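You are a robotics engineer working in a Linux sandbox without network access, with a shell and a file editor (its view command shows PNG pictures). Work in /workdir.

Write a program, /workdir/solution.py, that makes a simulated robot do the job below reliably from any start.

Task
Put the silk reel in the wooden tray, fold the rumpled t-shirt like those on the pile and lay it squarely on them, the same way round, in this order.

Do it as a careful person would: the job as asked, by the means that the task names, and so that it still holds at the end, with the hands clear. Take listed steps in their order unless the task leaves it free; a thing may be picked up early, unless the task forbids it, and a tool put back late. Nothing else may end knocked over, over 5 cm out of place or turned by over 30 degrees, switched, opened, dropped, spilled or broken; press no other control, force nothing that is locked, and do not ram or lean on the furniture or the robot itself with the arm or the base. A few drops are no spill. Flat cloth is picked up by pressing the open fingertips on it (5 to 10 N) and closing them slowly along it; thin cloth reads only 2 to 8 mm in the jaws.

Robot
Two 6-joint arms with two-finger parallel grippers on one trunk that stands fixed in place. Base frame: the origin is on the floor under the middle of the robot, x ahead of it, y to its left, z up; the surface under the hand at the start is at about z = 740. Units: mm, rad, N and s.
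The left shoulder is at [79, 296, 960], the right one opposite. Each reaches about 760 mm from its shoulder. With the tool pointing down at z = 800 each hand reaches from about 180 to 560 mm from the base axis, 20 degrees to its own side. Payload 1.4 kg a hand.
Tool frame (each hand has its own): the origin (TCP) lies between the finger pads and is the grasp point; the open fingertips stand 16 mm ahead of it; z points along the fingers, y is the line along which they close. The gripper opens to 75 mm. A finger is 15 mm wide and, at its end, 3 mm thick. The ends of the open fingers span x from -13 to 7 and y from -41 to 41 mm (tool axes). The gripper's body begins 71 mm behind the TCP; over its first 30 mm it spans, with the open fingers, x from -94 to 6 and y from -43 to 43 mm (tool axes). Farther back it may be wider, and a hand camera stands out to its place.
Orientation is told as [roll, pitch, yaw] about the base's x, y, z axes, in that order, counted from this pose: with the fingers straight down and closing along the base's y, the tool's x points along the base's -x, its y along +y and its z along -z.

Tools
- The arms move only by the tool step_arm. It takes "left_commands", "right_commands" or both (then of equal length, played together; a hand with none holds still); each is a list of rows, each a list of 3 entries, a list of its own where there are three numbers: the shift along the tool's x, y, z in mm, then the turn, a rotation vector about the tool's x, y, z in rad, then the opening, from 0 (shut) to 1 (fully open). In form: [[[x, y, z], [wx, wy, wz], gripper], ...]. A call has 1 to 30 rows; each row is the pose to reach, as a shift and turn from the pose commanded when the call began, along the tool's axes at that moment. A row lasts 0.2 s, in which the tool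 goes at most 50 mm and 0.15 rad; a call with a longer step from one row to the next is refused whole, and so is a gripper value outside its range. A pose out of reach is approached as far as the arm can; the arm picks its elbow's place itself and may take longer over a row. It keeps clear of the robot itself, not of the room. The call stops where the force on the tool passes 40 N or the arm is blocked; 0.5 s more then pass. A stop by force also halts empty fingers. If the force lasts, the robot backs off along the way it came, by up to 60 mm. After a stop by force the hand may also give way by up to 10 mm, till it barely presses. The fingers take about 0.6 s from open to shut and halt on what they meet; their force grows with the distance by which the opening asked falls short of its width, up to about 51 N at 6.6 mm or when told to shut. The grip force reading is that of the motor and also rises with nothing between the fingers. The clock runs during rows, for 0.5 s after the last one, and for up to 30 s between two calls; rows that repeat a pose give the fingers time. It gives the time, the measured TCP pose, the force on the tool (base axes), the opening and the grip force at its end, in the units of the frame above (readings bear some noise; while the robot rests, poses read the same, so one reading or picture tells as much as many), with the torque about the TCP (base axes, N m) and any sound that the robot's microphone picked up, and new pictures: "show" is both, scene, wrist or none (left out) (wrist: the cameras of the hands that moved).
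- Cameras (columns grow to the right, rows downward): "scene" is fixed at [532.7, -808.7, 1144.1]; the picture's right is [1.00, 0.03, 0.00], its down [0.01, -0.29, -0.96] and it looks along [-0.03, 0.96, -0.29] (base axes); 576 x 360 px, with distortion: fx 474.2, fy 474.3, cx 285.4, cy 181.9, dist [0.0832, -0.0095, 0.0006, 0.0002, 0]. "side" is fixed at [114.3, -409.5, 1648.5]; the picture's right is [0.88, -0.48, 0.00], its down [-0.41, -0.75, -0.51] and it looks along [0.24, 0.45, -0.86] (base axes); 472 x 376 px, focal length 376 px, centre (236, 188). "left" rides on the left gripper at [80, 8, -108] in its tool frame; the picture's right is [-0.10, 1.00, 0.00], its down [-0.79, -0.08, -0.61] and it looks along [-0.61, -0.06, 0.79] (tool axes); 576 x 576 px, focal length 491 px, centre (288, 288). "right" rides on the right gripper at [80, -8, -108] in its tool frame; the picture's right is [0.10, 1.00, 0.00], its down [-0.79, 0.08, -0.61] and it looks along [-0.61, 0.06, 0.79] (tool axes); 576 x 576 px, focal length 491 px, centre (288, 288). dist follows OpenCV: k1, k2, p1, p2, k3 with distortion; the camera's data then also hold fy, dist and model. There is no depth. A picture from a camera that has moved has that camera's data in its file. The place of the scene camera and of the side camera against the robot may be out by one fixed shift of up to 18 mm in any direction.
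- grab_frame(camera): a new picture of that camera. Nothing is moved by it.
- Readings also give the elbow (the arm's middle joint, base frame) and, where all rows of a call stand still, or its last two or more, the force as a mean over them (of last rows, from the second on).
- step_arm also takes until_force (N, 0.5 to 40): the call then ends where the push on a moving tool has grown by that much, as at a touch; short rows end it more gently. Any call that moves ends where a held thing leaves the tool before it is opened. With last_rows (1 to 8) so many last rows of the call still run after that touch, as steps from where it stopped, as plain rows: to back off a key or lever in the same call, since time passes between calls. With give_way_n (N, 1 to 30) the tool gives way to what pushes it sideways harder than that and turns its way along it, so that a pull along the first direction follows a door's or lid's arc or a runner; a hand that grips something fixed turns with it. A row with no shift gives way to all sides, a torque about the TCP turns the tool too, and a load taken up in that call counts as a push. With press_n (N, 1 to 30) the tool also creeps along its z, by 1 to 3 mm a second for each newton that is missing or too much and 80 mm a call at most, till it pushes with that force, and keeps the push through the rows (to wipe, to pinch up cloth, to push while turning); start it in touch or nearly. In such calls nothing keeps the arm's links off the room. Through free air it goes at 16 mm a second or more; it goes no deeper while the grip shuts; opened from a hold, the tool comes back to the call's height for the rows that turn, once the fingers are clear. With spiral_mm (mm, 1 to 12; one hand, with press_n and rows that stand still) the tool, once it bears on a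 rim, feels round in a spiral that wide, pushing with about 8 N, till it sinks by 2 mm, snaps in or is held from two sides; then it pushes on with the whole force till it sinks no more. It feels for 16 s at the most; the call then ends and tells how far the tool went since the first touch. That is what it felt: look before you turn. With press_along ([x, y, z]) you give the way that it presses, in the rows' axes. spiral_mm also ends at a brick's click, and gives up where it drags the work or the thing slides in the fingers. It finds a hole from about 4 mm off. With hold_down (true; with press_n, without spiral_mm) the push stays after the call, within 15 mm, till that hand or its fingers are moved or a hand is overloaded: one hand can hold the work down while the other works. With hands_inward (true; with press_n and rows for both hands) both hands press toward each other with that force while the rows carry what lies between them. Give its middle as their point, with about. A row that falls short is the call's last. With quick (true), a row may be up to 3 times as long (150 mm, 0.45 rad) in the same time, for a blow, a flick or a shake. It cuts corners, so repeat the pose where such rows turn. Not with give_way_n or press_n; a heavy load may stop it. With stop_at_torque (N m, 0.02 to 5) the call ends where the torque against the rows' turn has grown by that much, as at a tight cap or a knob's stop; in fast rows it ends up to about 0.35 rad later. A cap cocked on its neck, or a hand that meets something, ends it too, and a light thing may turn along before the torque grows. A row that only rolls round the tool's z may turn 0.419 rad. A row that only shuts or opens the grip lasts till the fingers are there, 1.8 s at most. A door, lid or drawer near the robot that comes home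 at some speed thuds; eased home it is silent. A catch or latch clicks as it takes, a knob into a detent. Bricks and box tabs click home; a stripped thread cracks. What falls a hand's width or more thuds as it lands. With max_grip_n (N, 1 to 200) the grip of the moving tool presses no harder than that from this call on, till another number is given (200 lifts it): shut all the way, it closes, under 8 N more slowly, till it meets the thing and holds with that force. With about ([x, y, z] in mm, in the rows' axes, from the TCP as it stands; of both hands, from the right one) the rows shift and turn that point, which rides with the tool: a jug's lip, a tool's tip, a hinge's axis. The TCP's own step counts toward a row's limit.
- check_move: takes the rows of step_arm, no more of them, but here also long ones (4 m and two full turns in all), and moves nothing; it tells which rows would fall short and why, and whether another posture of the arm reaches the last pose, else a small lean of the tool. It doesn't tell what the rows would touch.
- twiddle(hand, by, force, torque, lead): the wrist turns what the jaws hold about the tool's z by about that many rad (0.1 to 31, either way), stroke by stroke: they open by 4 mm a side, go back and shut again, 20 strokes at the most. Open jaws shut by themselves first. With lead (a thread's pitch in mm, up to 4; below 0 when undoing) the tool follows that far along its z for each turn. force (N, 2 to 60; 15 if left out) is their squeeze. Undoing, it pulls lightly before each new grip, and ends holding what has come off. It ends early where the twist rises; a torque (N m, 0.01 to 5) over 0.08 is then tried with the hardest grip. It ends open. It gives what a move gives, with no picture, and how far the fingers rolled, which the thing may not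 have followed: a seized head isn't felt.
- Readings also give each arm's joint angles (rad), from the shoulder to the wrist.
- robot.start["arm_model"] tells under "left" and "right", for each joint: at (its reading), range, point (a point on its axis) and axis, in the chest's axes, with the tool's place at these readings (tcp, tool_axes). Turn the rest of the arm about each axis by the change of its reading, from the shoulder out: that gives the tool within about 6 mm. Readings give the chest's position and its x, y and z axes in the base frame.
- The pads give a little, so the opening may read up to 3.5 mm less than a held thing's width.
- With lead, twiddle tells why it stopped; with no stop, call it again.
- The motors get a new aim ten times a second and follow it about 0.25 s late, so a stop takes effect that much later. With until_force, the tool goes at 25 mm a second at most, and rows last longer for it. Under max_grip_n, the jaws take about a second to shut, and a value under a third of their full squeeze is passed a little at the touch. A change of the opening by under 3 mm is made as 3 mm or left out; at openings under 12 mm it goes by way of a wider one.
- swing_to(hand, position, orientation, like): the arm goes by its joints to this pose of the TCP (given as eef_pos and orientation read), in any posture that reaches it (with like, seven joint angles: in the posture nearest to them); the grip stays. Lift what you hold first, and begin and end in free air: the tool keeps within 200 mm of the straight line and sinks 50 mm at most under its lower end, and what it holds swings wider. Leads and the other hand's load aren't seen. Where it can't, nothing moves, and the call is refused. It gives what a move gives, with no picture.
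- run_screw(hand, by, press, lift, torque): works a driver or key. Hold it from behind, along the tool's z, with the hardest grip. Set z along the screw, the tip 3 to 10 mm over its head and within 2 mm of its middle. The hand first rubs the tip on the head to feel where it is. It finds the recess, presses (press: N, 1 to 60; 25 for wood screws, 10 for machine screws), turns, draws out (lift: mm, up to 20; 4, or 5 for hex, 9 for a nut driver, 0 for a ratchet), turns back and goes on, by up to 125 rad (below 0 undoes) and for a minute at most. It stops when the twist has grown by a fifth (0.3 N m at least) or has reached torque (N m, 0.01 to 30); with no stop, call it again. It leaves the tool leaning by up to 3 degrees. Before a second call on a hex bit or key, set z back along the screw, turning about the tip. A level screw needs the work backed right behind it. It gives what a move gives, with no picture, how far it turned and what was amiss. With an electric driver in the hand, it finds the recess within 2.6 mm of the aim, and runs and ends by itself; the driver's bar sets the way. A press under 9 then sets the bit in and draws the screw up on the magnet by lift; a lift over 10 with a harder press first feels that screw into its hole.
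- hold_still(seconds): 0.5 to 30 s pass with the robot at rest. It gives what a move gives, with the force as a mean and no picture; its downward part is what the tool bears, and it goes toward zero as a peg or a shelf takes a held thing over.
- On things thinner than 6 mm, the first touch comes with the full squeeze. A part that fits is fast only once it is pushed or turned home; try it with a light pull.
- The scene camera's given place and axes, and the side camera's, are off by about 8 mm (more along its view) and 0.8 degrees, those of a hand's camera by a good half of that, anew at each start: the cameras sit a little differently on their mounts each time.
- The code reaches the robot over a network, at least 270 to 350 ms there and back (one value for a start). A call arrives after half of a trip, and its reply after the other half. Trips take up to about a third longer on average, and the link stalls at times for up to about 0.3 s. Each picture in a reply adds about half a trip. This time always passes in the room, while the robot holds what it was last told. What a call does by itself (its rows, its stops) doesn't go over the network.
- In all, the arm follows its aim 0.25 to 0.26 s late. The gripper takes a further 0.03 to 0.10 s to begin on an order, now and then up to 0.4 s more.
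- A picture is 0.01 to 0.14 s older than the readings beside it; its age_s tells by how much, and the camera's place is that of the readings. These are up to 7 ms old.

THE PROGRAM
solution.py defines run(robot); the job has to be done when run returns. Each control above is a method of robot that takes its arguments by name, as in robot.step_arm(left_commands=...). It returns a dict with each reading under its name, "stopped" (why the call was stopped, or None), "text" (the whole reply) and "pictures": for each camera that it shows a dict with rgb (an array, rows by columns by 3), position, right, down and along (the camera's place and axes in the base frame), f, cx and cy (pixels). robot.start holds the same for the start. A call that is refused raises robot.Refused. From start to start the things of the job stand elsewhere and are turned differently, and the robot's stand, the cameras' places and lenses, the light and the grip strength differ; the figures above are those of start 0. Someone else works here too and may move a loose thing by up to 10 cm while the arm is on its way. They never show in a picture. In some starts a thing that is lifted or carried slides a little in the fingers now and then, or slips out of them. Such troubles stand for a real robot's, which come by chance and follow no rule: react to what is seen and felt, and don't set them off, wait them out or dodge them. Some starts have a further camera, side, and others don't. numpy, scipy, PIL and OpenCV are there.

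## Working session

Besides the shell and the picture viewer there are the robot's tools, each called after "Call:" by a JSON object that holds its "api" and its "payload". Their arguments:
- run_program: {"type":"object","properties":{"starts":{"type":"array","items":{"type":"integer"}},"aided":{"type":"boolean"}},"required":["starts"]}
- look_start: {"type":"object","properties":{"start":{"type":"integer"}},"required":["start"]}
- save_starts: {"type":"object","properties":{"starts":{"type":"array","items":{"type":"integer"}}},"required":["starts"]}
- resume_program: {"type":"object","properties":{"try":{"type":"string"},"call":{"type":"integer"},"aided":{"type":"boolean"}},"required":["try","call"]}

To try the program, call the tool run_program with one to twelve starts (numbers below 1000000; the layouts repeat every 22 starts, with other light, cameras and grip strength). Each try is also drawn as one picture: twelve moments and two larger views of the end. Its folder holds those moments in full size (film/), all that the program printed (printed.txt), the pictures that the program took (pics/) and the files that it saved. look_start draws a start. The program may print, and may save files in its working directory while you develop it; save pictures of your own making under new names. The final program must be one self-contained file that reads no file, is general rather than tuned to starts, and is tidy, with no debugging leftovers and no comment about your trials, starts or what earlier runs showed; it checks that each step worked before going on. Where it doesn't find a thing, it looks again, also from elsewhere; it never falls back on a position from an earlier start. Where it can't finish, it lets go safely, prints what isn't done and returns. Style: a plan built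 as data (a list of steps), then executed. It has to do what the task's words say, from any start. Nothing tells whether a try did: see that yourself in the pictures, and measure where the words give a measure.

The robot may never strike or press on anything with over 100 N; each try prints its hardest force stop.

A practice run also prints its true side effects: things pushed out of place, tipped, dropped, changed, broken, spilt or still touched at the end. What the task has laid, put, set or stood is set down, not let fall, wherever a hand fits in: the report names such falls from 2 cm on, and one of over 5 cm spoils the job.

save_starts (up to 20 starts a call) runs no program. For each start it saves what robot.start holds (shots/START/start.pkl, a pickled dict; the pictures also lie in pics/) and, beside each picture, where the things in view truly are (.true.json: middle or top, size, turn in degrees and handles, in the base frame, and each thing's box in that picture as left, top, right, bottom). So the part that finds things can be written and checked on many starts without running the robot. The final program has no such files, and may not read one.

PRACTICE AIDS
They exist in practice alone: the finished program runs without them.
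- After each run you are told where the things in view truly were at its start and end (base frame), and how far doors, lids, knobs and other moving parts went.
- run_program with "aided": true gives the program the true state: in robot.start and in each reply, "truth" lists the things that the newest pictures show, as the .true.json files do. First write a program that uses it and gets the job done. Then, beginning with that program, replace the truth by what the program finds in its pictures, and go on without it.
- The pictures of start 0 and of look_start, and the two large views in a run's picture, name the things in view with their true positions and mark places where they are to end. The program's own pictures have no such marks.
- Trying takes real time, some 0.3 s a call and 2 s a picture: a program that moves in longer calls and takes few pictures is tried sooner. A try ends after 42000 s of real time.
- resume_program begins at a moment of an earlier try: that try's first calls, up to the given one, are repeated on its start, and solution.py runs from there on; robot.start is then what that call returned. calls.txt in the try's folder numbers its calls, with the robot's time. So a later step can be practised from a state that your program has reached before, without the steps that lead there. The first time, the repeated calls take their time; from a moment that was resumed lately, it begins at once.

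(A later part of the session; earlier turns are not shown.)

```bash
cd /workdir/dev && ls -la . src && wc -l src/* *.py && cat build.sh && cat xcommon.py && cat exp6.py
```

```text
.:
total 26104
drwxr-xr-x 3 agent agent    4096 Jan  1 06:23 .
drwxr-xr-x 7 agent agent    4096 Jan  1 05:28 ..
-rw-r--r-- 1 agent agent    1587 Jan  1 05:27 base0.py
-rw-r--r-- 1 agent agent    3240 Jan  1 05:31 bot1.py
-rwxr-xr-x 1 agent agent     279 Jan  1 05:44 build.sh
-rw-r--r-- 1 agent agent     321 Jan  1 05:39 cal0.py
-rw-r--r-- 1 agent agent    5626 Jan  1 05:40 cal1.py
-rw-r--r-- 1 agent agent     508 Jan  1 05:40 cal2.py
-rw-r--r-- 1 agent agent 4391483 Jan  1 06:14 col.pkl
-rw-r--r-- 1 agent agent    1423 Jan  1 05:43 col.py
-rw-r--r-- 1 agent agent    2296 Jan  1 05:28 exp1.py
-rw-r--r-- 1 agent agent     730 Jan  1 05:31 exp2.py
-rw-r--r-- 1 agent agent     960 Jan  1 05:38 exp3.py
-rw-r--r-- 1 agent agent    3973 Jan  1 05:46 exp4.py
-rw-r--r-- 1 agent agent    3700 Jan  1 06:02 exp5.py
-rw-r--r-- 1 agent agent    3969 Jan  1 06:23 exp6.py
-rw-r--r-- 1 agent agent    2705 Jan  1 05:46 fake.py
-rw-r--r-- 1 agent agent     895 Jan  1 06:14 fitcol.py
-rw-r--r-- 1 agent agent    2409 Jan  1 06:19 fitcol2.py
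-rw-r--r-- 1 agent agent     940 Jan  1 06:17 fitcol3.py
-rw-r--r-- 1 agent agent    2432 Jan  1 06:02 harness.py
-rw-r--r-- 1 agent agent     832 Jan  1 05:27 kin0.py
-rw-r--r-- 1 agent agent     876 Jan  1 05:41 kp.py
-rw-r--r-- 1 agent agent   61266 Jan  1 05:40 m_005_start2.pkl
-rw-r--r-- 1 agent agent   44706 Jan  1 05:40 m_005_start3.pkl
-rw-r--r-- 1 agent agent   66891 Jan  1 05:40 m_005_start37.pkl
-rw-r--r-- 1 agent agent   46434 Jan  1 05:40 m_005_start9.pkl
-rw-r--r-- 1 agent agent     890 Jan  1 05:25 mont.py
-rw-r--r-- 1 agent agent    1877 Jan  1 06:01 rec.py
-rw-r--r-- 1 agent agent     514 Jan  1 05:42 room.py
-rw-r--r-- 1 agent agent 3555737 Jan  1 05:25 scene0.png
-rw-r--r-- 1 agent agent 3543046 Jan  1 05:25 scene1.png
-rw-r--r-- 1 agent agent     718 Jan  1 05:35 show.py
-rw-r--r-- 1 agent agent 3311957 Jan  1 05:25 side0.png
-rw-r--r-- 1 agent agent 3373476 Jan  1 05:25 side1.png
drwxr-xr-x 2 agent agent    4096 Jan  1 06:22 src
-rw-r--r-- 1 agent agent     726 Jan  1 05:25 summ.py
-rw-r--r-- 1 agent agent 2851779 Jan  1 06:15 t.png
-rw-r--r-- 1 agent agent  750846 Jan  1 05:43 t2.png
-rw-r--r-- 1 agent agent  249906 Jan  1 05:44 t_005_start2.png
-rw-r--r-- 1 agent agent  259970 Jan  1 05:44 t_005_start3.png
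-rw-r--r-- 1 agent agent  214457 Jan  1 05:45 t_005_start37.png
-rw-r--r-- 1 agent agent  243010 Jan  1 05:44 t_005_start9.png
-rw-r--r-- 1 agent agent     732 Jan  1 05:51 tc.py
-rw-r--r-- 1 agent agent    1289 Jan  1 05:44 tcal.py
-rw-r--r-- 1 agent agent    1391 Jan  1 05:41 tips.py
-rw-r--r-- 1 agent agent    1280 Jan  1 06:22 tpost.py
-rw-r--r-- 1 agent agent    1317 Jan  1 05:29 vis.py
-rw-r--r-- 1 agent agent 3576807 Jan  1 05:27 w.png
-rw-r--r-- 1 agent agent    5479 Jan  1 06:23 xcommon.py

src:
total 44
drwxr-xr-x 2 agent agent 4096 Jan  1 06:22 .
drwxr-xr-x 3 agent agent 4096 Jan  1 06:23 ..
-rw-r--r-- 1 agent agent  452 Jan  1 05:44 00_head.py
-rw-r--r-- 1 agent agent 3940 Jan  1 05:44 10_geometry.py
-rw-r--r-- 1 agent agent 3737 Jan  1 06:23 12_postures.py
-rw-r--r-- 1 agent agent 3429 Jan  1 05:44 20_views.py
-rw-r--r-- 1 agent agent 7865 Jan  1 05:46 30_calib.py
-rw-r--r-- 1 agent agent 5452 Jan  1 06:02 40_rig.py
-rw-r--r-- 1 agent agent 2039 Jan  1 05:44 50_map.py
   20 src/00_head.py
  124 src/10_geometry.py
   74 src/12_postures.py
   66 src/20_views.py
  151 src/30_calib.py
  124 src/40_rig.py
   56 src/50_map.py
   33 base0.py
   62 bot1.py
    8 cal0.py
  105 cal1.py
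   12 cal2.py
   24 col.py
   41 exp1.py
   15 exp2.py
   14 exp3.py
   58 exp4.py
   54 exp5.py
   51 exp6.py
   38 fake.py
   16 fitcol.py
   38 fitcol2.py
   16 fitcol3.py
   42 harness.py
   19 kin0.py
   14 kp.py
   15 mont.py
   35 rec.py
    9 room.py
   15 show.py
   13 summ.py
   16 tc.py
   18 tcal.py
   25 tips.py
   20 tpost.py
   23 vis.py
   86 xcommon.py
 1550 total
#!/bin/bash
# usage: build.sh [experiment files...]; without any, the final program
cd /workdir/dev
if [ $# -eq 0 ]; then cat src/*.py > ../solution.py; else cat src/*.py harness.py "$@" > ../solution.py; fi
python3 -c "import ast;ast.parse(open('/workdir/solution.py').read())"

SURVEY = [((230, -8, 195, -15, 0), (230, -15, 195, -15, 0)), ((300, 0, 255, 0, 0), (300, -10, 255, 0, 0)),
          ((400, 10, 150, 0, 40),) * 2, ((400, 10, 150, 0, -40),) * 2, ((480, 20, 180, 15, 0),) * 2,
          ((320, 33, 255, 0, 0),) * 2, ((230, 35, 195, -15, 0),) * 2]
def survey(rig):
    views = rig.views()
    for l, r in SURVEY:
        views += rig.look({'left': polar_pose('left', *l), 'right': polar_pose('right', *r)})
    log('matches', calibrate(rig.arms, views))
    pickle.dump({h: (a.errors, a.clear) for h, a in rig.arms.items()}, open('cal.pkl', 'wb'))
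    return views
def overview(rig, poses=((230, 35, 195, -15, 0), (320, 33, 255, 0, 0), (320, 10, 255, 0, 0))):
    views = []
    for l in poses:
        views += rig.look({h: polar_pose(h, *l) for h in HANDS})
    return views
def corner_near(outline, p, reach=35, arm=14):
    a, b = np.roll(outline, arm, 0) - outline, np.roll(outline, -arm, 0) - outline
    cosine = (a * b).sum(1) / np.linalg.norm(a, axis=1) / np.linalg.norm(b, axis=1)
    convex = (a[:, 0] * b[:, 1] - a[:, 1] * b[:, 0]) > 0
    i = np.argmax(np.where((np.linalg.norm(outline - p[:2], axis=1) < reach) & convex, cosine, -2))
    n = len(outline)
    return outline[i], unit(outline[(i + 22) % n] - outline[(i + 3) % n]), unit(outline[(i - 22) % n] - outline[(i - 3) % n])
def walk(outline, p, step, length):
    i = np.argmin(np.linalg.norm(outline - p, axis=1)); pts = outline[(i + step * np.arange(300)) % len(outline)]
    j = np.argmax(np.linalg.norm(pts - p, axis=1) >= length)
    return pts[j], unit(pts[j] - pts[max(j - 25, 0)])

def solve(points, wishes, rise=0.0):
    P = postures(points, wishes, rise); k = 0
    while P is None:
        k += 1; log('UNREACHABLE', points)
        if k > 12: raise Trouble('no posture')
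        points = {h: p + (8 * unit(shoulder(h) - p) * [1, 1, 0] if not candidates(h, p, wishes[h], rise, 1) else 0) for h, p in points.items()}
        P = postures(points, wishes, rise)
    return P
def pinch(rig, points, wishes, opening=32, style='p', force=7, top=0.0):
    poses = solve(points, wishes, 45)
    log('pinch', {h: (p.p, np.degrees(angles_of(p))) for h, p in poses.items()})
    over = solve({h: p.p + [0, 0, 110] for h, p in poses.items()}, {h: Wish(*angles_of(p)) for h, p in poses.items()})
    rig.move(over, by_joints=True, opening=opening)
    rig.move({h: raised(p, 45) for h, p in poses.items()}, {h: raised(p, 10 + top) for h, p in poses.items()}, speed=120)
    log('  over at', {h: rig.pose(h).p - p.p for h, p in poses.items()})
    if style in 'pq':
        depth = {h: force / 7 * 0.06 * norm((p.p - shoulder(h))[:2]) for h, p in poses.items()}
        steps = (list(np.arange(opening - 4, 12, -4)) if style == 'p' else []) + [0]
        rig.play({h: [raised(p, -depth[h] * s) for s in [0, .35, .7, 1, 1] + [1] * len(steps)] for h, p in poses.items()}, {h: [opening] * 5 + steps for h in poses})
    else:
        for h in poses: rig.set_jaws([h], [opening] * 6 + [0], press_n=force, press_along=(-rig.arms[h].commanded.R[2]).tolist())
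    log('  pressed at', {h: rig.pose(h).p - p.p for h, p in poses.items()}, [rig.width(h) for h in poses])
    rig.move({h: raised(p, 45 if style in 'pq' else 70) for h, p in poses.items()}, speed=120, rest=1)
    for h in poses:
        arm = rig.arms[h]; gap = rig.reading(h).p - arm.commanded.p
        log('  gap', h, gap, rig.width(h))
        if style == 'f': arm.commanded = raised(arm.commanded, gap[2] + 2)
    return {h: Wish(*angles_of(p)) for h, p in poses.items()}
def carry(rig, wishes, *stages, **k):
    P = [solve(s, wishes) for s in stages]
    log('carry', [[np.degrees(angles_of(p)).round() for p in s.values()] for s in P])
    return rig.move(*P, **k)
def release(rig, hands, opening=26, up=70):
    rig.set_jaws(hands, [opening])
    carry(rig, {h: Wish(*angles_of(rig.aim(h))) for h in hands}, {h: rig.aim(h).p + [0, 0, up] for h in hands}, speed=150)
def park(rig):
    over = solve({h: at_height(rig.aim(h).p, max(rig.aim(h).p[2] - TABLE_Z, 150)) + [0, SIDE[h] * 40, 0] for h in HANDS}, {h: Wish(*angles_of(rig.aim(h))) for h in HANDS})
    rig.move(over)
def gaze(rig, poses):
    views = []
    for l, r in poses: views += rig.look({'left': polar_pose('left', *l), 'right': polar_pose('right', *r)})
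    return views
STRIP = [((480, 20, 180, 15, 0),) * 2, ((400, 25, 210, 0, 0),) * 2, ((290, 35, 220, -8, 0),) * 2]
PILE = [((300, 0, 240, 0, 0), (300, -10, 240, 0, 0)), ((300, 0, 240, 0, 0), (420, -10, 200, 5, 0))]
def shot(tap, views, label, box=(140, 680, -330, 270)):
    cv2.imwrite('o_%03d_%s.jpg' % (tap.n, label), ortho(views, *box, grid=100))
def ortho(views,x0,x1,y0,y1,step=1.0,h=2.0,grid=50):
    size=(int((x1-x0)/step),int((y1-y0)/step));acc=np.zeros(size[::-1]+(3,),'f4');W=np.zeros(size[::-1],'f4')
    for v in views:
        d=v.depths(h);w=cv2.distanceTransform(np.pad(v.arm.clear[1:-1,1:-1],1),cv2.DIST_L2,3).clip(0,40)/40*(300/d)**4
        w=v.warp(w.astype('f4'),(x0,y0),size,step,h)**2;acc+=v.warp(v.rgb,(x0,y0),size,step,h)*w[...,None];W+=w
    im=(acc/(W[...,None]+1e-12)).astype('u1')[...,::-1].transpose(1,0,2)[::-1,::-1].copy()
    if grid:
        for x in range(int(np.ceil(x0/grid)*grid),x1,grid):
            r=int((x1-x)/step)-1;im[r,::4]=255;cv2.putText(im,str(x),(2,r-2),0,.4,(255,255,255))
        for y in range(int(np.ceil(y0/grid)*grid),y1,grid):
            c=int((y1-y)/step)-1;im[::4,c]=255;cv2.putText(im,str(y),(c+2,12),0,.4,(255,255,255))
    return im
# style, opening, span, seam place, mode
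VARIANTS = {15: ('p', 32, 355, 30, 0), 37: ('q', 32, 362, 30, 0), 59: ('f', 32, 355, 30, 1), 81: ('p', 24, 345, 30, 1), 103: ('p', 40, 355, 30, 2),
            16: ('p', 32, 355, 30, 2), 38: ('q', 26, 355, 30, 1), 60: ('p', 32, 370, 30, 0), 0: ('p', 32, 355, 30, 1), 6: ('f', 32, 355, 30, 0)}
def run(robot):
    tap = Tap(robot); rig = Rig(tap); style, opening, span, seam_u, mode = VARIANTS[START]; log(VARIANTS[START])
    T = tap.thing('rumpled')[0]; c = np.array(T['own_corners']); yc = {15: -10, 16: -10, 0: 50, 6: 60}[START % 22]
    pile = np.array({15: (338, -367), 16: (338, -417), 0: (338, -267), 6: (338, -267)}[START % 22], float)
    views = survey(rig); m = TableMap(views)
    out = min(outlines(m.cloth)[:2], key=lambda o: norm(o.mean(0) - T['centre'][:2]))
    tipc, e1, e2 = corner_near(out, c[2])
    edge, _ = walk(out, tipc, 1 if e1[0] > e2[0] else -1, 192)
    axis = heading(edge - tipc) - np.radians(57.7)
    p, hem, seam = corner_near(out, c[1])
    if hem[0] > seam[0]: hem, seam = seam, hem
    points = {'right': at_height(edge - 18 * direction(axis), 0), 'left': at_height(p + 64 * hem + 35 * seam, 0)}
    save_map(tap, m, 'start', [out], list(points.values()))
    wishes = pinch(rig, points, {'right': Wish(axis), 'left': Wish(heading(seam))}, opening, style)
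    wishes = {h: Wish(0.0) for h in HANDS}
    def line(u, h, x=595, s=span): return {'right': at_height([x, yc + u], h), 'left': at_height([x - s, yc + u], h)}
    a, b = points['right'], points['left']
    carry(rig, wishes, {'right': a + [0, 30, 120], 'left': b + [-10, 20, 120]}, line(-20, 260, s=span - 20), line(-40, 370), rest=2)
    tap.snap('hang', ('side', 'scene'))
    if mode == 0:
        carry(rig, wishes, line(-90, 345), line(-50, 290), line(40, 240), line(100, 180), speed=120); tap.snap('turn', ('side', 'scene'))
        carry(rig, wishes, line(60, 165), line(-20, 85), line(-80, 25), line(-92, 8), speed=120)
    elif mode == 1:
        carry(rig, wishes, line(-110, 340), line(-70, 270), line(50, 235), line(110, 175), line(110, 150), speed=120); tap.snap('turn', ('side', 'scene'))
        carry(rig, wishes, line(60, 140), line(-20, 80), line(-80, 25), line(-92, 8), speed=120)
    else:
        carry(rig, wishes, line(-90, 345), line(-50, 290), line(40, 240), line(100, 180), speed=120); tap.snap('turn', ('side', 'scene'))
        carry(rig, wishes, line(40, 170), line(-30, 125), line(-75, 60), line(-92, 8), speed=120)
    tap.snap('down')
    release(rig, HANDS); park(rig)
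    views = gaze(rig, STRIP); shot(tap, views, 'strip'); tap.snap('strip', ('scene',))
    m = TableMap(views, 8)
    out = min([o for o in outlines(m.cloth) if area(o) > 20000], key=lambda o: abs(o.mean(0)[1] - yc))
    top, low = out[:, 0].max(), out[:, 0].min(); x = top - 226
    near = out[np.abs(out[:, 0] - x) < 12]
    log('strip', low, top, near[:, 1].min(), near[:, 1].max())
    points = {'left': at_height([x, near[:, 1].max() - 12], 0), 'right': at_height([x, near[:, 1].min() + 12], 0)}
    save_map(tap, m, 'strip', [out], list(points.values()))
    wishes = pinch(rig, points, {'left': Wish(-np.pi / 2, 0.2), 'right': Wish(np.pi / 2, 0.2)}, opening + 6, style, top=8)
    w = points['left'][1] - points['right'][1]; y0 = (points['left'][1] + points['right'][1]) / 2
    def bar(x, y, h): return {k: at_height([x, y + SIDE[k] * w / 2], h) for k in HANDS}
    px, py = pile
    carry(rig, wishes, bar(x, y0, 150), bar(x + 20, y0, 285), speed=120, rest=2); tap.snap('half', ('side', 'scene'))
    carry(rig, wishes, bar(px + 130, py, 285), speed=150, rest=3); tap.snap('over', ('side', 'scene'))
    carry(rig, wishes, bar(px + 135, py, 250), bar(px + 75, py, 215), bar(px - 20, py, 140), bar(px - 90, py, 75), bar(px - 108, py, 55), speed=100)
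    tap.snap('laid')
    release(rig, HANDS); park(rig)
    shot(tap, gaze(rig, PILE), 'end', (140, 680, int(py) - 300, int(py) + 300)); tap.snap('end', ('side', 'scene'))
```

```bash
cd /workdir/dev && cat src/00_head* src/10_geometry* src/12_postures* src/20_views*
```

```text
"""Put the silk reel in the tray, fold the t-shirt and lay it on the pile."""
from collections import namedtuple

import cv2
import numpy as np
from scipy.optimize import least_squares
from scipy.spatial.transform import Rotation

cv2.setNumThreads(1)

HANDS = ("left", "right")
SIDE = {"left": 1.0, "right": -1.0}
OTHER = {"left": "right", "right": "left"}
TABLE_Z = 740.0
OPEN = 75.0


class Trouble(Exception):
    """A step cannot be finished."""


# ---------------------------------------------------------------- geometry and kinematics

Pose = namedtuple("Pose", "p R")
DOWN = np.diag([-1.0, 1.0, -1.0])
TIP = np.array([-2.0, 0.0, 16.0])            # middle between the fingertips, in tool axes
UPPER_ARM, FOREARM = 264.0, np.hypot(245.0, 60.0)
JOINT_LOW = np.array([-2.55, -1.50, 0.06, -1.51, -1.50, -2.03])
JOINT_HIGH = np.array([2.55, 2.02, 3.02, 1.51, 1.50, 2.03])


def rx(a):
    return np.array([[1, 0, 0], [0, np.cos(a), -np.sin(a)], [0, np.sin(a), np.cos(a)]])


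def ry(a):
    return np.array([[np.cos(a), 0, np.sin(a)], [0, 1, 0], [-np.sin(a), 0, np.cos(a)]])


def rz(a):
    return np.array([[np.cos(a), -np.sin(a), 0], [np.sin(a), np.cos(a), 0], [0, 0, 1]])


def rotvec(R):
    return Rotation.from_matrix(R).as_rotvec()


def rotmat(v):
    return Rotation.from_rotvec(v).as_matrix()


def norm(v):
    return float(np.linalg.norm(v))


def unit(v):
    return np.asarray(v, float) / max(norm(v), 1e-9)


def wrap(a):
    return (a + np.pi) % (2 * np.pi) - np.pi


def heading(v):
    return float(np.arctan2(v[1], v[0]))


def direction(a):
    return np.array([np.cos(a), np.sin(a)])


def at_height(xy, h):
    """The point h mm over the table at xy."""
    return np.array([xy[0], xy[1], TABLE_Z + h])


def shoulder(hand):
    return np.array([60.0, 300.0 * SIDE[hand], 960.0])


def azimuth(hand, p):
    return heading(np.asarray(p)[:2] - shoulder(hand)[:2])


def attitude(yaw, tilt=0.0):
    """Fingers down, the camera facing along yaw, then the fingertips swung out that way by tilt."""
    return rz(yaw) @ ry(-tilt) @ DOWN


def shifted(pose, by):
    return Pose(pose.p + by, pose.R)


def raised(pose, h):
    return shifted(pose, np.array([0.0, 0.0, h]))


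def blend(a, b, s):
    return Pose(a.p + (b.p - a.p) * s, a.R @ rotmat(rotvec(a.R.T @ b.R) * s))


def forward(hand, q):
    """The fingertips' pose at joint angles q, with a point on each joint's axis and the axes."""
    p, R = shoulder(hand), np.eye(3)
    points, axes = [], []
    links = (((0, 0, 0), 2, rz(q[0])), ((20, 0, 0), 1, ry(q[1])),
             ((0, 0, UPPER_ARM), 1, ry(q[2] - np.pi / 2)), ((245, 0, 60), 1, ry(q[3] - np.pi / 2)),
             ((0, 0, -74), 0, rx(q[4])), ((0, 0, 0), 2, rz(q[5])))
    for offset, axis, turn in links:
        p = p + R @ offset
        points.append(p)
        axes.append(R[:, axis])
        R = R @ turn
    R = R @ DOWN
    return Pose(p + R @ (TIP + [44.0, 0.0, 166.3]), R), np.array(points), np.array(axes)


def inverse(hand, pose):
    """The joint angles for a fingertip pose; a pose too far away gives a stretched arm."""
    w = pose.p - pose.R @ (TIP + [44.0, 0.0, 166.3]) - shoulder(hand)
    swing = heading(w)
    A = rz(-swing) @ pose.R
    lean = np.arcsin(np.clip(A[1, 2], -1, 1))
    pitch = np.arctan2(-A[0, 2], -A[2, 2])
    G = rx(-lean) @ ry(-pitch) @ A @ DOWN
    r, z = np.hypot(w[0], w[1]) - 20 + 74 * np.sin(pitch), w[2] + 74 * np.cos(pitch)
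    bend = np.arccos(np.clip((r * r + z * z - UPPER_ARM ** 2 - FOREARM ** 2) / (2 * UPPER_ARM * FOREARM), -1, 1))
    lift = np.arctan2(r, z) - np.arctan2(FOREARM * np.sin(bend), UPPER_ARM + FOREARM * np.cos(bend))
    elbow = bend + np.arctan2(60, 245)
    return np.array([swing, lift, elbow, pitch + np.pi - lift - elbow, lean, heading(G[:, 0])])


def reachable(hand, pose, elbow=0.62):
    """Whether the pose lies inside the joint ranges with the elbow still bent."""
    q = inverse(hand, pose)
    return bool(q[2] > elbow and np.all(q > JOINT_LOW) and np.all(q < JOINT_HIGH))


def polar_pose(hand, radius, inward, height, tilt=0.0, roll=0.0):
    """A pose by its distance from the shoulder and by angles in degrees, mirrored for the two hands."""
    swing = -SIDE[hand] * np.radians(inward)
    p = at_height(shoulder(hand)[:2] + radius * direction(swing), height)
    return Pose(p, rz(swing) @ ry(-np.radians(tilt)) @ rz(SIDE[hand] * np.radians(roll)) @ DOWN)



# ---------------------------------------------------------------- choosing postures
# The hand as balls (x, y, z, radius) in tool axes: the fingers, the rail, the barrel and the camera.

HAND_BALLS = np.array([(-8, 0, -20, 24), (-5, 42, -75, 14), (-5, -42, -75, 14), (-85, 48, -68, 20), (-85, -48, -68, 20),
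                       (-44, 0, -115, 32), (-44, 0, -166, 32), (20, 0, -113, 10), (78, 0, -122, 16)], float)
ARM_RADII = np.array([32, 30, 36] + [28] * 5 + [45] * 6, float)
RADII = np.r_[HAND_BALLS[:, 3], ARM_RADII]
PLATFORM_FRONT, PLATFORM_LOW, PLATFORM_HIGH = 165.0, 819.0, 872.0


def balls(hand, pose):
    """The centres of the balls that stand for the hand, the wrist, the forearm and the upper arm."""
    q = inverse(hand, pose)
    _, points, axes = forward(hand, q)
    forearm = (rz(q[0]) @ ry(q[1] + q[2] - np.pi / 2))[:, 0]
    return np.vstack([pose.p + (HAND_BALLS[:, :3] - TIP) @ pose.R.T, points[4] + np.outer([55, 106], axes[4]),
                      points[3] - np.outer(np.arange(6) * 45, forearm), np.linspace(points[1], points[2], 6)])


def gaps_between(a, b, radii_a=RADII, radii_b=RADII):
    return np.linalg.norm(a[..., :, None, :] - b[..., None, :, :], axis=-1) - radii_a[:, None] - radii_b


def clearance(centres):
    """How far a hand and its wrist keep from the table, the robot's platform and their own upper arm."""
    (x, _, z), r = centres[1:11].T, RADII[1:11]
    platform = np.hypot(np.maximum(x - PLATFORM_FRONT, 0), np.maximum(np.abs(z - (PLATFORM_HIGH + PLATFORM_LOW) / 2)
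                                                                      - (PLATFORM_HIGH - PLATFORM_LOW) / 2, 0))
    own = gaps_between(centres[1:11], centres[-6:], r, RADII[-6:] + 8)
    return min((platform - r).min(), (z - r - TABLE_Z).min() - 8, own.min())


def angles_of(pose):
    """The yaw and the tilt of a pose whose fingertips are level."""
    yaw = heading(pose.R[:, 1]) - np.pi / 2
    return wrap(yaw), float(np.arctan2(pose.R[:2, 2] @ direction(yaw), -pose.R[2, 2]))


Wish = namedtuple("Wish", "yaw tilt firmness", defaults=(0.0, 2.0))


def candidates(hand, point, wish, rise, most):
    """Poses at the point that the arm can take, also a little higher: (cost, pose, balls), the best first."""
    grid = [(wish.firmness * turn ** 2 + (tilt - wish.tilt) ** 2, wish.yaw + turn, tilt)
            for turn in np.r_[np.radians(np.arange(-104, 105, 8)), wrap(azimuth(hand, point) - wish.yaw)]
            for tilt in np.radians(np.arange(-32, 101, 4))]
    found = []
    for cost, yaw, tilt in sorted(grid):
        pose = Pose(np.asarray(point, float), attitude(yaw, tilt))
        if reachable(hand, pose) and (not rise or reachable(hand, raised(pose, rise))):
            centres = balls(hand, pose)
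            if clearance(centres) > 0 and (not rise or clearance(balls(hand, raised(pose, rise))) > 0):
                found.append((cost, pose, centres))
                if len(found) == most:
                    break
    return found


def postures(points, wishes, rise=0.0):
    """Poses at the points, as near to the wished yaw and tilt as reach and the other arm allow, or None."""
    for most in (1, 25, 150):
        found = [candidates(hand, point, wishes[hand], rise, most) for hand, point in points.items()]
        if not all(found):
            return None
        if len(found) == 1:
            return {hand: found[0][0][1] for hand in points}
        others = np.array([c[2] for c in found[1]])
        pairs = [(a[0] + b[0], a[1], b[1]) for a in found[0]
                 for b, gap in zip(found[1], gaps_between(a[2], others).min(axis=(1, 2))) if gap > 12]
        if pairs:
            return dict(zip(points, min(pairs, key=lambda pair: pair[0])[1:]))
    return None

# ---------------------------------------------------------------- pictures

CLEAR_OF_GRIPPER = [(0, 0), (575, 0), (575, 290), (450, 165), (385, 165), (385, 380),
                    (205, 380), (205, 165), (130, 165), (0, 300)]
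Colours = namedtuple("Colours", "table cloth wood red")


def classify(rgb):
    """Sorts the pixels by colour into green table, yellow cloth, brown wood and red."""
    r, g, b = cv2.split(cv2.GaussianBlur(rgb, (0, 0), 1.0).astype(np.float32) + 4)
    redness, yellowness = np.log(r / g), np.log(g / b)
    glaring = (g > 245) & (r > 245) & (yellowness > 0.04)
    return Colours(table=(redness < -0.07) & (yellowness < 0.2),
                   cloth=(redness > -0.1) & (yellowness > np.maximum(0.18, 0.1 + 1.25 * redness)) | glaring,
                   wood=(redness > 0.16) & (redness < 0.7) & (yellowness > 0.03) & (yellowness < 1.15 * redness),
                   red=(redness > 0.42) & (yellowness < 0.6 * redness))


class View:
    """A picture from a hand's camera, with the arm's readings at that moment."""

    def __init__(self, arm, picture, reading):
        self.arm, self.rgb = arm, picture["rgb"]
        self.K = np.array([[picture["f"], 0, picture["cx"] - 0.5], [0, picture["f"], picture["cy"] - 0.5], [0, 0, 1]])
        self.q = inverse(arm.hand, reading)
        self.torques = weight_torques(arm.hand, self.q)
        axes = np.column_stack([picture["right"], picture["down"], picture["along"]])
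        self.mount = Pose(reading.R.T @ (picture["position"] - reading.p), reading.R.T @ axes)
        self.camera = self.camera_with(arm.errors)

    def camera_with(self, errors):
        tool = forward(self.arm.hand, bent(self.q, self.torques, errors))[0]
        mount = remounted(self.mount, errors)
        return Pose(tool.p + tool.R @ mount.p, tool.R @ mount.R)

    def rays(self, pixels):
        pixels = np.asarray(pixels, float).reshape(-1, 2)
        return np.column_stack([pixels, np.ones(len(pixels))]) @ np.linalg.inv(self.K).T

    def to_plane(self, pixels, h=0.0):
        """Where the pixels lie if they show something h mm over the table."""
        d = self.rays(pixels) @ self.camera.R.T
        return self.camera.p[:2] + d[:, :2] * ((TABLE_Z + h - self.camera.p[2]) / np.minimum(d[:, 2:], -1e-3))

    def project(self, points):
        u = (np.asarray(points, float).reshape(-1, 3) - self.camera.p) @ self.camera.R @ self.K.T
        return u[:, :2] / np.maximum(u[:, 2:], 1e-3)

    def homography(self, origin, step, h=0.0):
        """From a grid over the table (columns along x, rows along y) to the picture."""
        c = self.camera.p
        return self.K @ self.camera.R.T @ np.array([[step, 0, origin[0] - c[0]], [0, step, origin[1] - c[1]],
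                                                    [0, 0, TABLE_Z + h - c[2]]])

    def warp(self, image, origin, size, step, h=0.0):
        return cv2.warpPerspective(image, self.homography(origin, step, h), size,
                                   flags=cv2.WARP_INVERSE_MAP | cv2.INTER_LINEAR)

    def depths(self, h=0.0):
        """For each pixel, how far ahead of the camera the level h mm over the table lies."""
        a = self.camera.R[2] @ np.linalg.inv(self.K)
        rows, columns = np.ogrid[:self.rgb.shape[0], :self.rgb.shape[1]]
        slope = np.minimum(a[0] * columns + a[1] * rows + a[2], -1e-3)
        return ((TABLE_Z + h - self.camera.p[2]) / slope).astype(np.float32)
```

```bash
cd /workdir/dev && cat src/30_calib* src/40_rig* src/50_map* harness.py
```

```text
# ---------------------------------------------------------------- self-calibration
# An arm's errors: six joint offsets, the give of three joints under the arm's weight,
# and the shift and turn of the camera on its mount.

ERROR_SPREAD = np.array([.008, .008, .008, .04, .04, .04, .001, .001, .003, 4, 4, 6, .005, .005, .005])
USUAL_ERRORS = np.array([0, 0, 0, 0, 0, 0, .0005, .0005, .008, 0, 0, 0, 0, 0, 0])
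FINGER_POINTS = np.array([[4.2, -39.4, 16.0], [4.2, 39.4, 16.0]]) - TIP


def weight_torques(hand, q):
    """The torque of the arm's own weight about each joint, in N m."""
    tool, points, axes = forward(hand, q)
    masses = ((1.2, (points[1] + points[2]) / 2), (1.0, (points[2] + points[3]) / 2),
              (1.4, points[4] + 60 * tool.R[:, 2]))
    torques = np.zeros(6)
    for joint, first in ((1, 0), (2, 1), (3, 2), (4, 2)):
        for mass, centre in masses[first:]:
            lever = centre - points[joint]
            torques[joint] += 9.81e-3 * mass * (lever[0] * axes[joint][1] - lever[1] * axes[joint][0])
    return torques


def bent(q, torques, errors):
    return q + errors[:6] + torques * [0, errors[6], errors[7], errors[8], errors[8], 0]


def remounted(mount, errors):
    return Pose(mount.p + errors[9:12], rotmat(errors[12:15]) @ mount.R)


def find_fingers(views):
    """The open fingers are the colourless part of all pictures: their points, and the mask beside them."""
    colour = np.mean([np.ptp(cv2.GaussianBlur(v.rgb, (0, 0), 0.8), axis=2) for v in views], axis=0)
    expected = (FINGER_POINTS - views[0].mount.p) @ views[0].mount.R @ views[0].K.T
    clear = np.zeros(colour.shape, np.uint8)
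    cv2.fillPoly(clear, [np.array(CLEAR_OF_GRIPPER)], 1)
    found = []
    for (u, v), outward in zip((expected[:, :2] / expected[:, 2:]).astype(int), (-1, 1)):
        window = colour[v - 50:v + 70, u - 75:u + 75]
        level = 0.6 * np.percentile(window[80:], 8) + 0.4 * np.percentile(window[:20], 30)
        dark = cv2.morphologyEx((window < level).astype(np.uint8), cv2.MORPH_OPEN, np.ones((3, 3)))
        labels = cv2.connectedComponents(dark)[1]
        rows, columns = np.nonzero(labels == np.bincount(labels[-1], dark[-1], 1).argmax())
        if not 5 < rows.min() < 95:
            return None, clear
        found.append((u - 75 + columns[rows <= rows.min() + 2].mean(), v - 50.5 + rows.min()))
    if abs(found[1][0] - found[0][0] - 265) > 45:
        return None, clear
    clear[:400] = 1
    for (u, v), outward in zip(found, (-1, 1)):
        outline = [(-10, -8), (8, -8), (55, 52), (260, 250), (-30, 250), (-30, 130), (-22, 30)]
        cv2.fillPoly(clear, [np.array([(u + outward * a, v + b) for a, b in outline], np.int32)], 0)
    return np.array(found), clear


def table_texture(view):
    """The fine grain of the bare table, seen from above at 1 mm a pixel: (grain, mask, origin)."""
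    usable = classify(view.rgb).table & (view.arm.clear > 0) & (view.depths() < 560)
    usable = cv2.erode(usable.astype(np.uint8), np.ones((9, 9)))
    if usable.sum() < 3000:
        return None
    places = view.to_plane(np.argwhere(usable)[::50, ::-1])
    origin = np.floor(places.min(axis=0)) - 30
    size = tuple(int(s) for s in places.max(axis=0) + 30 - origin)
    mask = (view.warp(usable.astype(np.float32), origin, size, 1.0) > 0.99).astype(np.float32)
    shade = view.warp(np.log(view.rgb.mean(axis=2, dtype=np.float32) + 8), origin, size, 1.0) * mask
    fine, coarse = (cv2.GaussianBlur(shade, (0, 0), s) / (cv2.GaussianBlur(mask, (0, 0), s) + 1e-6) for s in (1.2, 4))
    return np.clip(fine - coarse, -0.04, 0.04) * mask, mask.astype(np.uint8), origin


def find_patch(patch, texture, place, radius):
    """Where a patch lies in a table texture, within the radius of a place, or None."""
    grain, mask, origin = texture
    half = patch.shape[0] // 2
    x, y = (place - origin).astype(int)
    if not (0 <= x < mask.shape[1] and 0 <= y < mask.shape[0] and mask[y, x]):
        return None
    x0, y0 = max(x - half - radius, 0), max(y - half - radius, 0)
    score = cv2.matchTemplate(grain[y0:y + half + radius + 1, x0:x + half + radius + 1], patch, cv2.TM_CCORR_NORMED)
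    _, best, _, (u, v) = cv2.minMaxLoc(score)
    if best < 0.55 or u in (0, score.shape[1] - 1) or v in (0, score.shape[0] - 1):
        return None
    fine = [0.5 * (a - c) / min(a - 2 * b + c, -1e-6) for a, b, c in (score[v, u - 1:u + 2], score[v - 1:v + 2, u])]
    score[max(v - 5, 0):v + 6, max(u - 5, 0):u + 6] = 0
    return origin + [x0 + half + u, y0 + half + v] + fine if score.max() < 0.85 * best else None


def match_table(views, radius, half=24):
    """Pairs of rays from two views that meet on one mark of the table: rows of (view, ray, view, ray)."""
    textures = [(i, t) for i, t in enumerate(map(table_texture, views)) if t is not None]
    pairs = []
    for i, (grain, mask, origin) in textures:
        inside = cv2.erode(mask, np.ones((2 * half - 7, 2 * half - 7)))
        marks = cv2.goodFeaturesToTrack(grain, 30, 0.05, 25, mask=inside, blockSize=25)
        for x, y in [] if marks is None else marks[:, 0].astype(int):
            patch, place = grain[y - half:y + half + 1, x - half:x + half + 1], origin + [x, y]
            for j, texture in textures:
                again = find_patch(patch, texture, place, radius) if j != i else None
                if again is not None:
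                    pairs.append([i, *views[i].rays(views[i].project(at_height(place, 0)))[0],
                                  j, *views[j].rays(views[j].project(at_height(again, 0)))[0]])
    return np.array(pairs).reshape(-1, 8)


def calibrate(arms, views):
    """Fits both arms' errors so that all views agree about the table. Returns how many matches agree."""
    own = {hand: [v for v in views if v.arm is arms[hand]] for hand in HANDS}
    fingers = {}
    for hand in HANDS:
        fingers[hand], arms[hand].clear = find_fingers(own[hand])

    def errors_of(x):
        return dict(zip(HANDS, USUAL_ERRORS + x.reshape(2, -1) * ERROR_SPREAD))

    def gaps(x, pairs):
        errors = errors_of(x)
        cameras = [v.camera_with(errors[v.arm.hand]) for v in views]
        p, R = np.array([c.p for c in cameras]), np.array([c.R for c in cameras])
        hits = []
        for half in (pairs[:, :4], pairs[:, 4:]):
            index = half[:, 0].astype(int)
            d = np.einsum("nij,nj->ni", R[index], half[:, 1:])
            hits.append(p[index, :2] + d[:, :2] * (TABLE_Z - p[index, 2:]) / d[:, 2:])
        return hits[0] - hits[1]

    def priors(x):
        terms = [x]
        for hand, errors in errors_of(x).items():
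            for view in own[hand][:2]:
                true_tip = forward(hand, bent(view.q, view.torques, errors))[0].p
                terms.append((true_tip - forward(hand, view.q)[0].p) / 6)
            if fingers[hand] is not None:
                mount = remounted(own[hand][0].mount, errors)
                seen = (FINGER_POINTS - mount.p) @ mount.R @ own[hand][0].K.T
                terms.append((seen[:, :2] / seen[:, 2:] - fingers[hand]).ravel() / 1.5)
        return np.concatenate(terms)

    x = ((np.array([arms[hand].errors for hand in HANDS]) - USUAL_ERRORS) / ERROR_SPREAD).ravel()
    for radius, scales in ((60, (30, 10, 5, 3)), (20, (3, 3))):
        pairs = match_table(views, radius)
        for scale in scales:
            weights = 1 / np.hypot(1, np.linalg.norm(gaps(x, pairs), axis=1, keepdims=True) / scale)
            weights /= 2 * np.sqrt(1 + len(pairs) / 80)
            x = least_squares(lambda y: np.r_[(gaps(y, pairs) * weights).ravel(), priors(y)], x, max_nfev=3).x
        for hand, errors in errors_of(x).items():
            arms[hand].errors = errors
        for view in views:
            view.camera = view.camera_with(view.arm.errors)
    return int(np.sum(np.linalg.norm(gaps(x, pairs), axis=1) < 4))


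# ---------------------------------------------------------------- moving the arms

ROW_TIME = 0.2


class Arm:
    """What is known of one arm. Poses are true fingertip poses unless they are called readings."""

    def __init__(self, hand):
        self.hand = hand
        self.errors = USUAL_ERRORS.copy()
        self.clear = None
        self.commanded = None
        self.opening = OPEN

    def true_pose(self, reading):
        q = inverse(self.hand, reading)
        return forward(self.hand, bent(q, weight_torques(self.hand, q), self.errors))[0]

    def reading_for(self, pose):
        wanted = q = inverse(self.hand, pose)
        for _ in range(2):
            q = q + wanted - bent(q, weight_torques(self.hand, q), self.errors)
        return forward(self.hand, q)[0]


class Rig:
    """Both arms, moved along calibrated paths."""

    def __init__(self, robot):
        self.robot, self.reply = robot, robot.start
        self.arms = {hand: Arm(hand) for hand in HANDS}
        for hand, arm in self.arms.items():
            arm.commanded = self.reading(hand)
            arm.opening = min(self.width(hand), OPEN) if self.width(hand) > 20 else 0.0

    def reading(self, hand):
        R = Rotation.from_euler("xyz", self.reply[hand + "_orientation"]).as_matrix() @ DOWN
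        return Pose(np.array(self.reply[hand + "_eef_pos"]) + R @ TIP, R)

    def pose(self, hand):
        """Where the hand is."""
        return self.arms[hand].true_pose(self.reading(hand))

    def aim(self, hand):
        """Where the hand was told to be."""
        return self.arms[hand].true_pose(self.arms[hand].commanded)

    def width(self, hand):
        return self.reply[hand + "_gripper_width"]

    def views(self):
        pictures = self.reply.get("pictures") or {}
        return [View(self.arms[hand], pictures[hand], self.reading(hand)) for hand in HANDS if hand in pictures]

    def play(self, tracks, openings=None, **options):
        """Runs one call: a row for each pose of the tracks. Returns why it stopped, if it did."""
        for hand, track in tracks.items():
            arm = self.arms[hand]
            start, rows = arm.commanded, []
            for pose, opening in zip(track, (openings or {}).get(hand, [arm.opening] * len(track))):
                arm.commanded = start if pose is None else arm.reading_for(pose)
                shift = start.R.T @ (arm.commanded.p - arm.commanded.R @ TIP - start.p + start.R @ TIP)
                rows.append([shift.tolist(), rotvec(start.R.T @ arm.commanded.R).tolist(), float(opening / OPEN)])
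                arm.opening = opening
            options[hand + "_commands"] = rows
        self.reply = self.robot.step_arm(**options)
        stopped = self.reply["stopped"] or next((key for key in self.reply if "out of reach" in key), None)
        if stopped:
            for hand in tracks:
                self.arms[hand].commanded = self.reading(hand)
        return stopped

    def follow(self, tracks, show="none", **options):
        """Runs tracks of any length, in calls of equal size."""
        count = len(next(iter(tracks.values())))
        parts = np.array_split(np.arange(count), -(-count // 30))
        for part in parts:
            stopped = self.play({hand: [track[i] for i in part] for hand, track in tracks.items()},
                                show=show if part is parts[-1] else "none", **options)
            if stopped:
                return stopped
        return None

    def tracks(self, stages, speed, by_joints=False):
        """Rows through the stages (each a pose for every hand), along lines or by the joints."""
        tracks = {hand: [self.aim(hand)] for hand in stages[0]}
        for stage in stages:
            starts = {hand: tracks[hand][-1] for hand in stage}

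            def between(hand, s):
                if not by_joints:
                    return blend(starts[hand], stage[hand], s)
                return forward(hand, (1 - s) * inverse(hand, starts[hand]) + s * inverse(hand, stage[hand]))[0]

            count = 1
            for hand in stage:
                probes = [between(hand, s) for s in np.linspace(0, 1, 5)]
                for a, b in zip(probes, probes[1:]):
                    rows = max(norm(b.p - a.p) / min(speed * ROW_TIME, 44), norm(rotvec(a.R.T @ b.R)) / 0.135)
                    count = max(count, int(np.ceil(4 * rows)))
            for hand in stage:
                tracks[hand] += [between(hand, (i + 1) / count) for i in range(count)]
        return {hand: track[1:] for hand, track in tracks.items()}

    def move(self, *stages, speed=200, by_joints=False, rest=0, opening=None, **options):
        tracks = self.tracks(stages, speed, by_joints)
        for hand, track in tracks.items():
            track += track[-1:] * rest
            if opening is not None:
                self.arms[hand].opening = opening
        return self.follow(tracks, **options)

    def set_jaws(self, hands, openings, **options):
        """Steps the jaws through the openings while the hands stand still."""
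        return self.play({hand: [None] * len(openings) for hand in hands},
                         {hand: list(openings) for hand in hands}, **options)

    def look(self, goals):
        """Takes the open hands to the poses, through free air, and returns what their cameras show."""
        self.move(goals, by_joints=True, rest=1, opening=OPEN, show="wrist")
        return self.views()


# ---------------------------------------------------------------- maps of the table

MAP_ORIGIN, MAP_SIZE, MAP_STEP = np.array([100.0, -760.0]), (400, 760), 2.0


def to_cells(xy):
    return (np.asarray(xy, float)[..., :2] - MAP_ORIGIN) / MAP_STEP


def to_places(cells):
    return np.asarray(cells, float) * MAP_STEP + MAP_ORIGIN


def disc(radius):
    size = 2 * int(round(radius / MAP_STEP)) + 1
    return cv2.getStructuringElement(cv2.MORPH_ELLIPSE, (size, size))


def painted(outline):
    mask = np.zeros(MAP_SIZE[::-1], np.uint8)
    cv2.fillPoly(mask, [np.round(to_cells(outline)).astype(np.int32)], 1)
    return mask


def outlines(mask):
    """The outer outlines of a mask's patches, the largest first."""
    found = cv2.findContours(mask.astype(np.uint8), cv2.RETR_EXTERNAL, cv2.CHAIN_APPROX_NONE)[0]
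    return [to_places(c[:, 0]) for c in sorted(found, key=cv2.contourArea, reverse=True)]


def area(outline):
    return cv2.contourArea(np.asarray(outline, np.float32))


class TableMap:
    """Several views merged as seen from above, for things h mm over the table."""

    def __init__(self, views, h=2.0):
        votes = np.zeros(MAP_SIZE[::-1] + (4,), np.float32)
        self.rgb = np.zeros(MAP_SIZE[::-1] + (3,), np.uint8)
        best = np.zeros(MAP_SIZE[::-1], np.float32)
        for view in views:
            depths = view.depths(h)
            weight = view.arm.clear * (depths < 900) * (300 / depths) ** 3
            weight[[0, -1]] = weight[:, [0, -1]] = 0
            layers = np.dstack(classify(view.rgb)) * weight[..., None]
            seen = view.warp(layers.astype(np.float32), MAP_ORIGIN, MAP_SIZE, MAP_STEP, h)
            votes += seen
            total = seen.sum(axis=2)
            self.rgb[total > best] = view.warp(view.rgb, MAP_ORIGIN, MAP_SIZE, MAP_STEP, h)[total > best]
            best = np.maximum(best, total)
        self.seen = best > 0
        winner = votes.argmax(axis=2)
        self.table, self.cloth, self.wood, self.red = (self.seen & (winner == k) for k in range(4))


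# ---- development harness
import os, re, time, pickle, sys
np.set_printoptions(precision=1, suppress=True, linewidth=200)
RUN = os.path.basename(os.getcwd())
_m = re.search(r'start(\d+)', RUN)
START = int(_m.group(1)) if _m else 0
_log = open('log.txt', 'a')
def log(*a):
    print(*a, file=_log, flush=True)
class Tap:
    def __init__(s, robot):
        s.r = robot; s.start = robot.start; s.Refused = robot.Refused; s.n = 0; s.truth = robot.start.get('truth'); s.f = open('rec.pkl', 'wb')
        s.keep('start', {}, robot.start)
    def keep(s, name, k, r):
        c = dict(r); c.pop('text', None)
        c['pictures'] = {n: {**p, 'rgb': cv2.imencode('.png', p['rgb'], [cv2.IMWRITE_PNG_COMPRESSION, 1])[1]} for n, p in (r.get('pictures') or {}).items()}
        pickle.dump((name, k, c), s.f); s.f.flush()
    def __getattr__(s, name):
        def call(**k):
            t = time.time(); r = getattr(s.r, name)(**k); s.n += 1
            s.keep(name, k, r)
            if r.get('truth'): s.truth = r['truth']
            extra = {a: b for a, b in r.items() if not a.startswith(('left_', 'right_', 'chest', 'taken')) and 'allow a turn' not in a and a not in ('t', 'text', 'truth', 'pictures', 'stopped')}
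            hs = ' '.join('%s %s w%.1f F%s' % (h[0], np.array(r[h + '_eef_pos']), r[h + '_gripper_width'], np.array(r[h + '_force'])) for h in HANDS if h + '_commands' in k)
            log(s.n, name, 'real %.0f' % (time.time() - t), 't', r.get('t'), hs, r.get('stopped') or '', extra or '')
            return r
        return call
    def thing(s, name):
        return [t for t in s.truth or [] if t['name'].startswith(name) and 'centre' in t]
    def snap(s, label, cams=('side',)):
        for c in cams:
            if c not in s.start['pictures']: c = 'scene'
            im = s.grab_frame(camera=c)['pictures'][c]['rgb'][..., ::-1]
            cv2.imwrite('s_%03d_%s_%s.jpg' % (s.n, label, c), im)
        for t in s.thing('rumpled'): log('   TRUTH', label, {k: v for k, v in t.items() if k not in ('name', 'box')})
def save_map(tap, m, label, lines=(), points=()):
    im = np.ascontiguousarray(m.rgb[..., ::-1])
    for l in lines: cv2.polylines(im, [np.round(to_cells(l)).astype(np.int32)], True, (255, 0, 255), 1)
    for p in points: cv2.drawMarker(im, tuple(int(v) for v in np.round(to_cells(p))), (255, 0, 0), 0, 8, 1)
    cv2.imwrite('m_%03d_%s.png' % (tap.n, label), im.transpose(1, 0, 2)[::-1, ::-1])
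```

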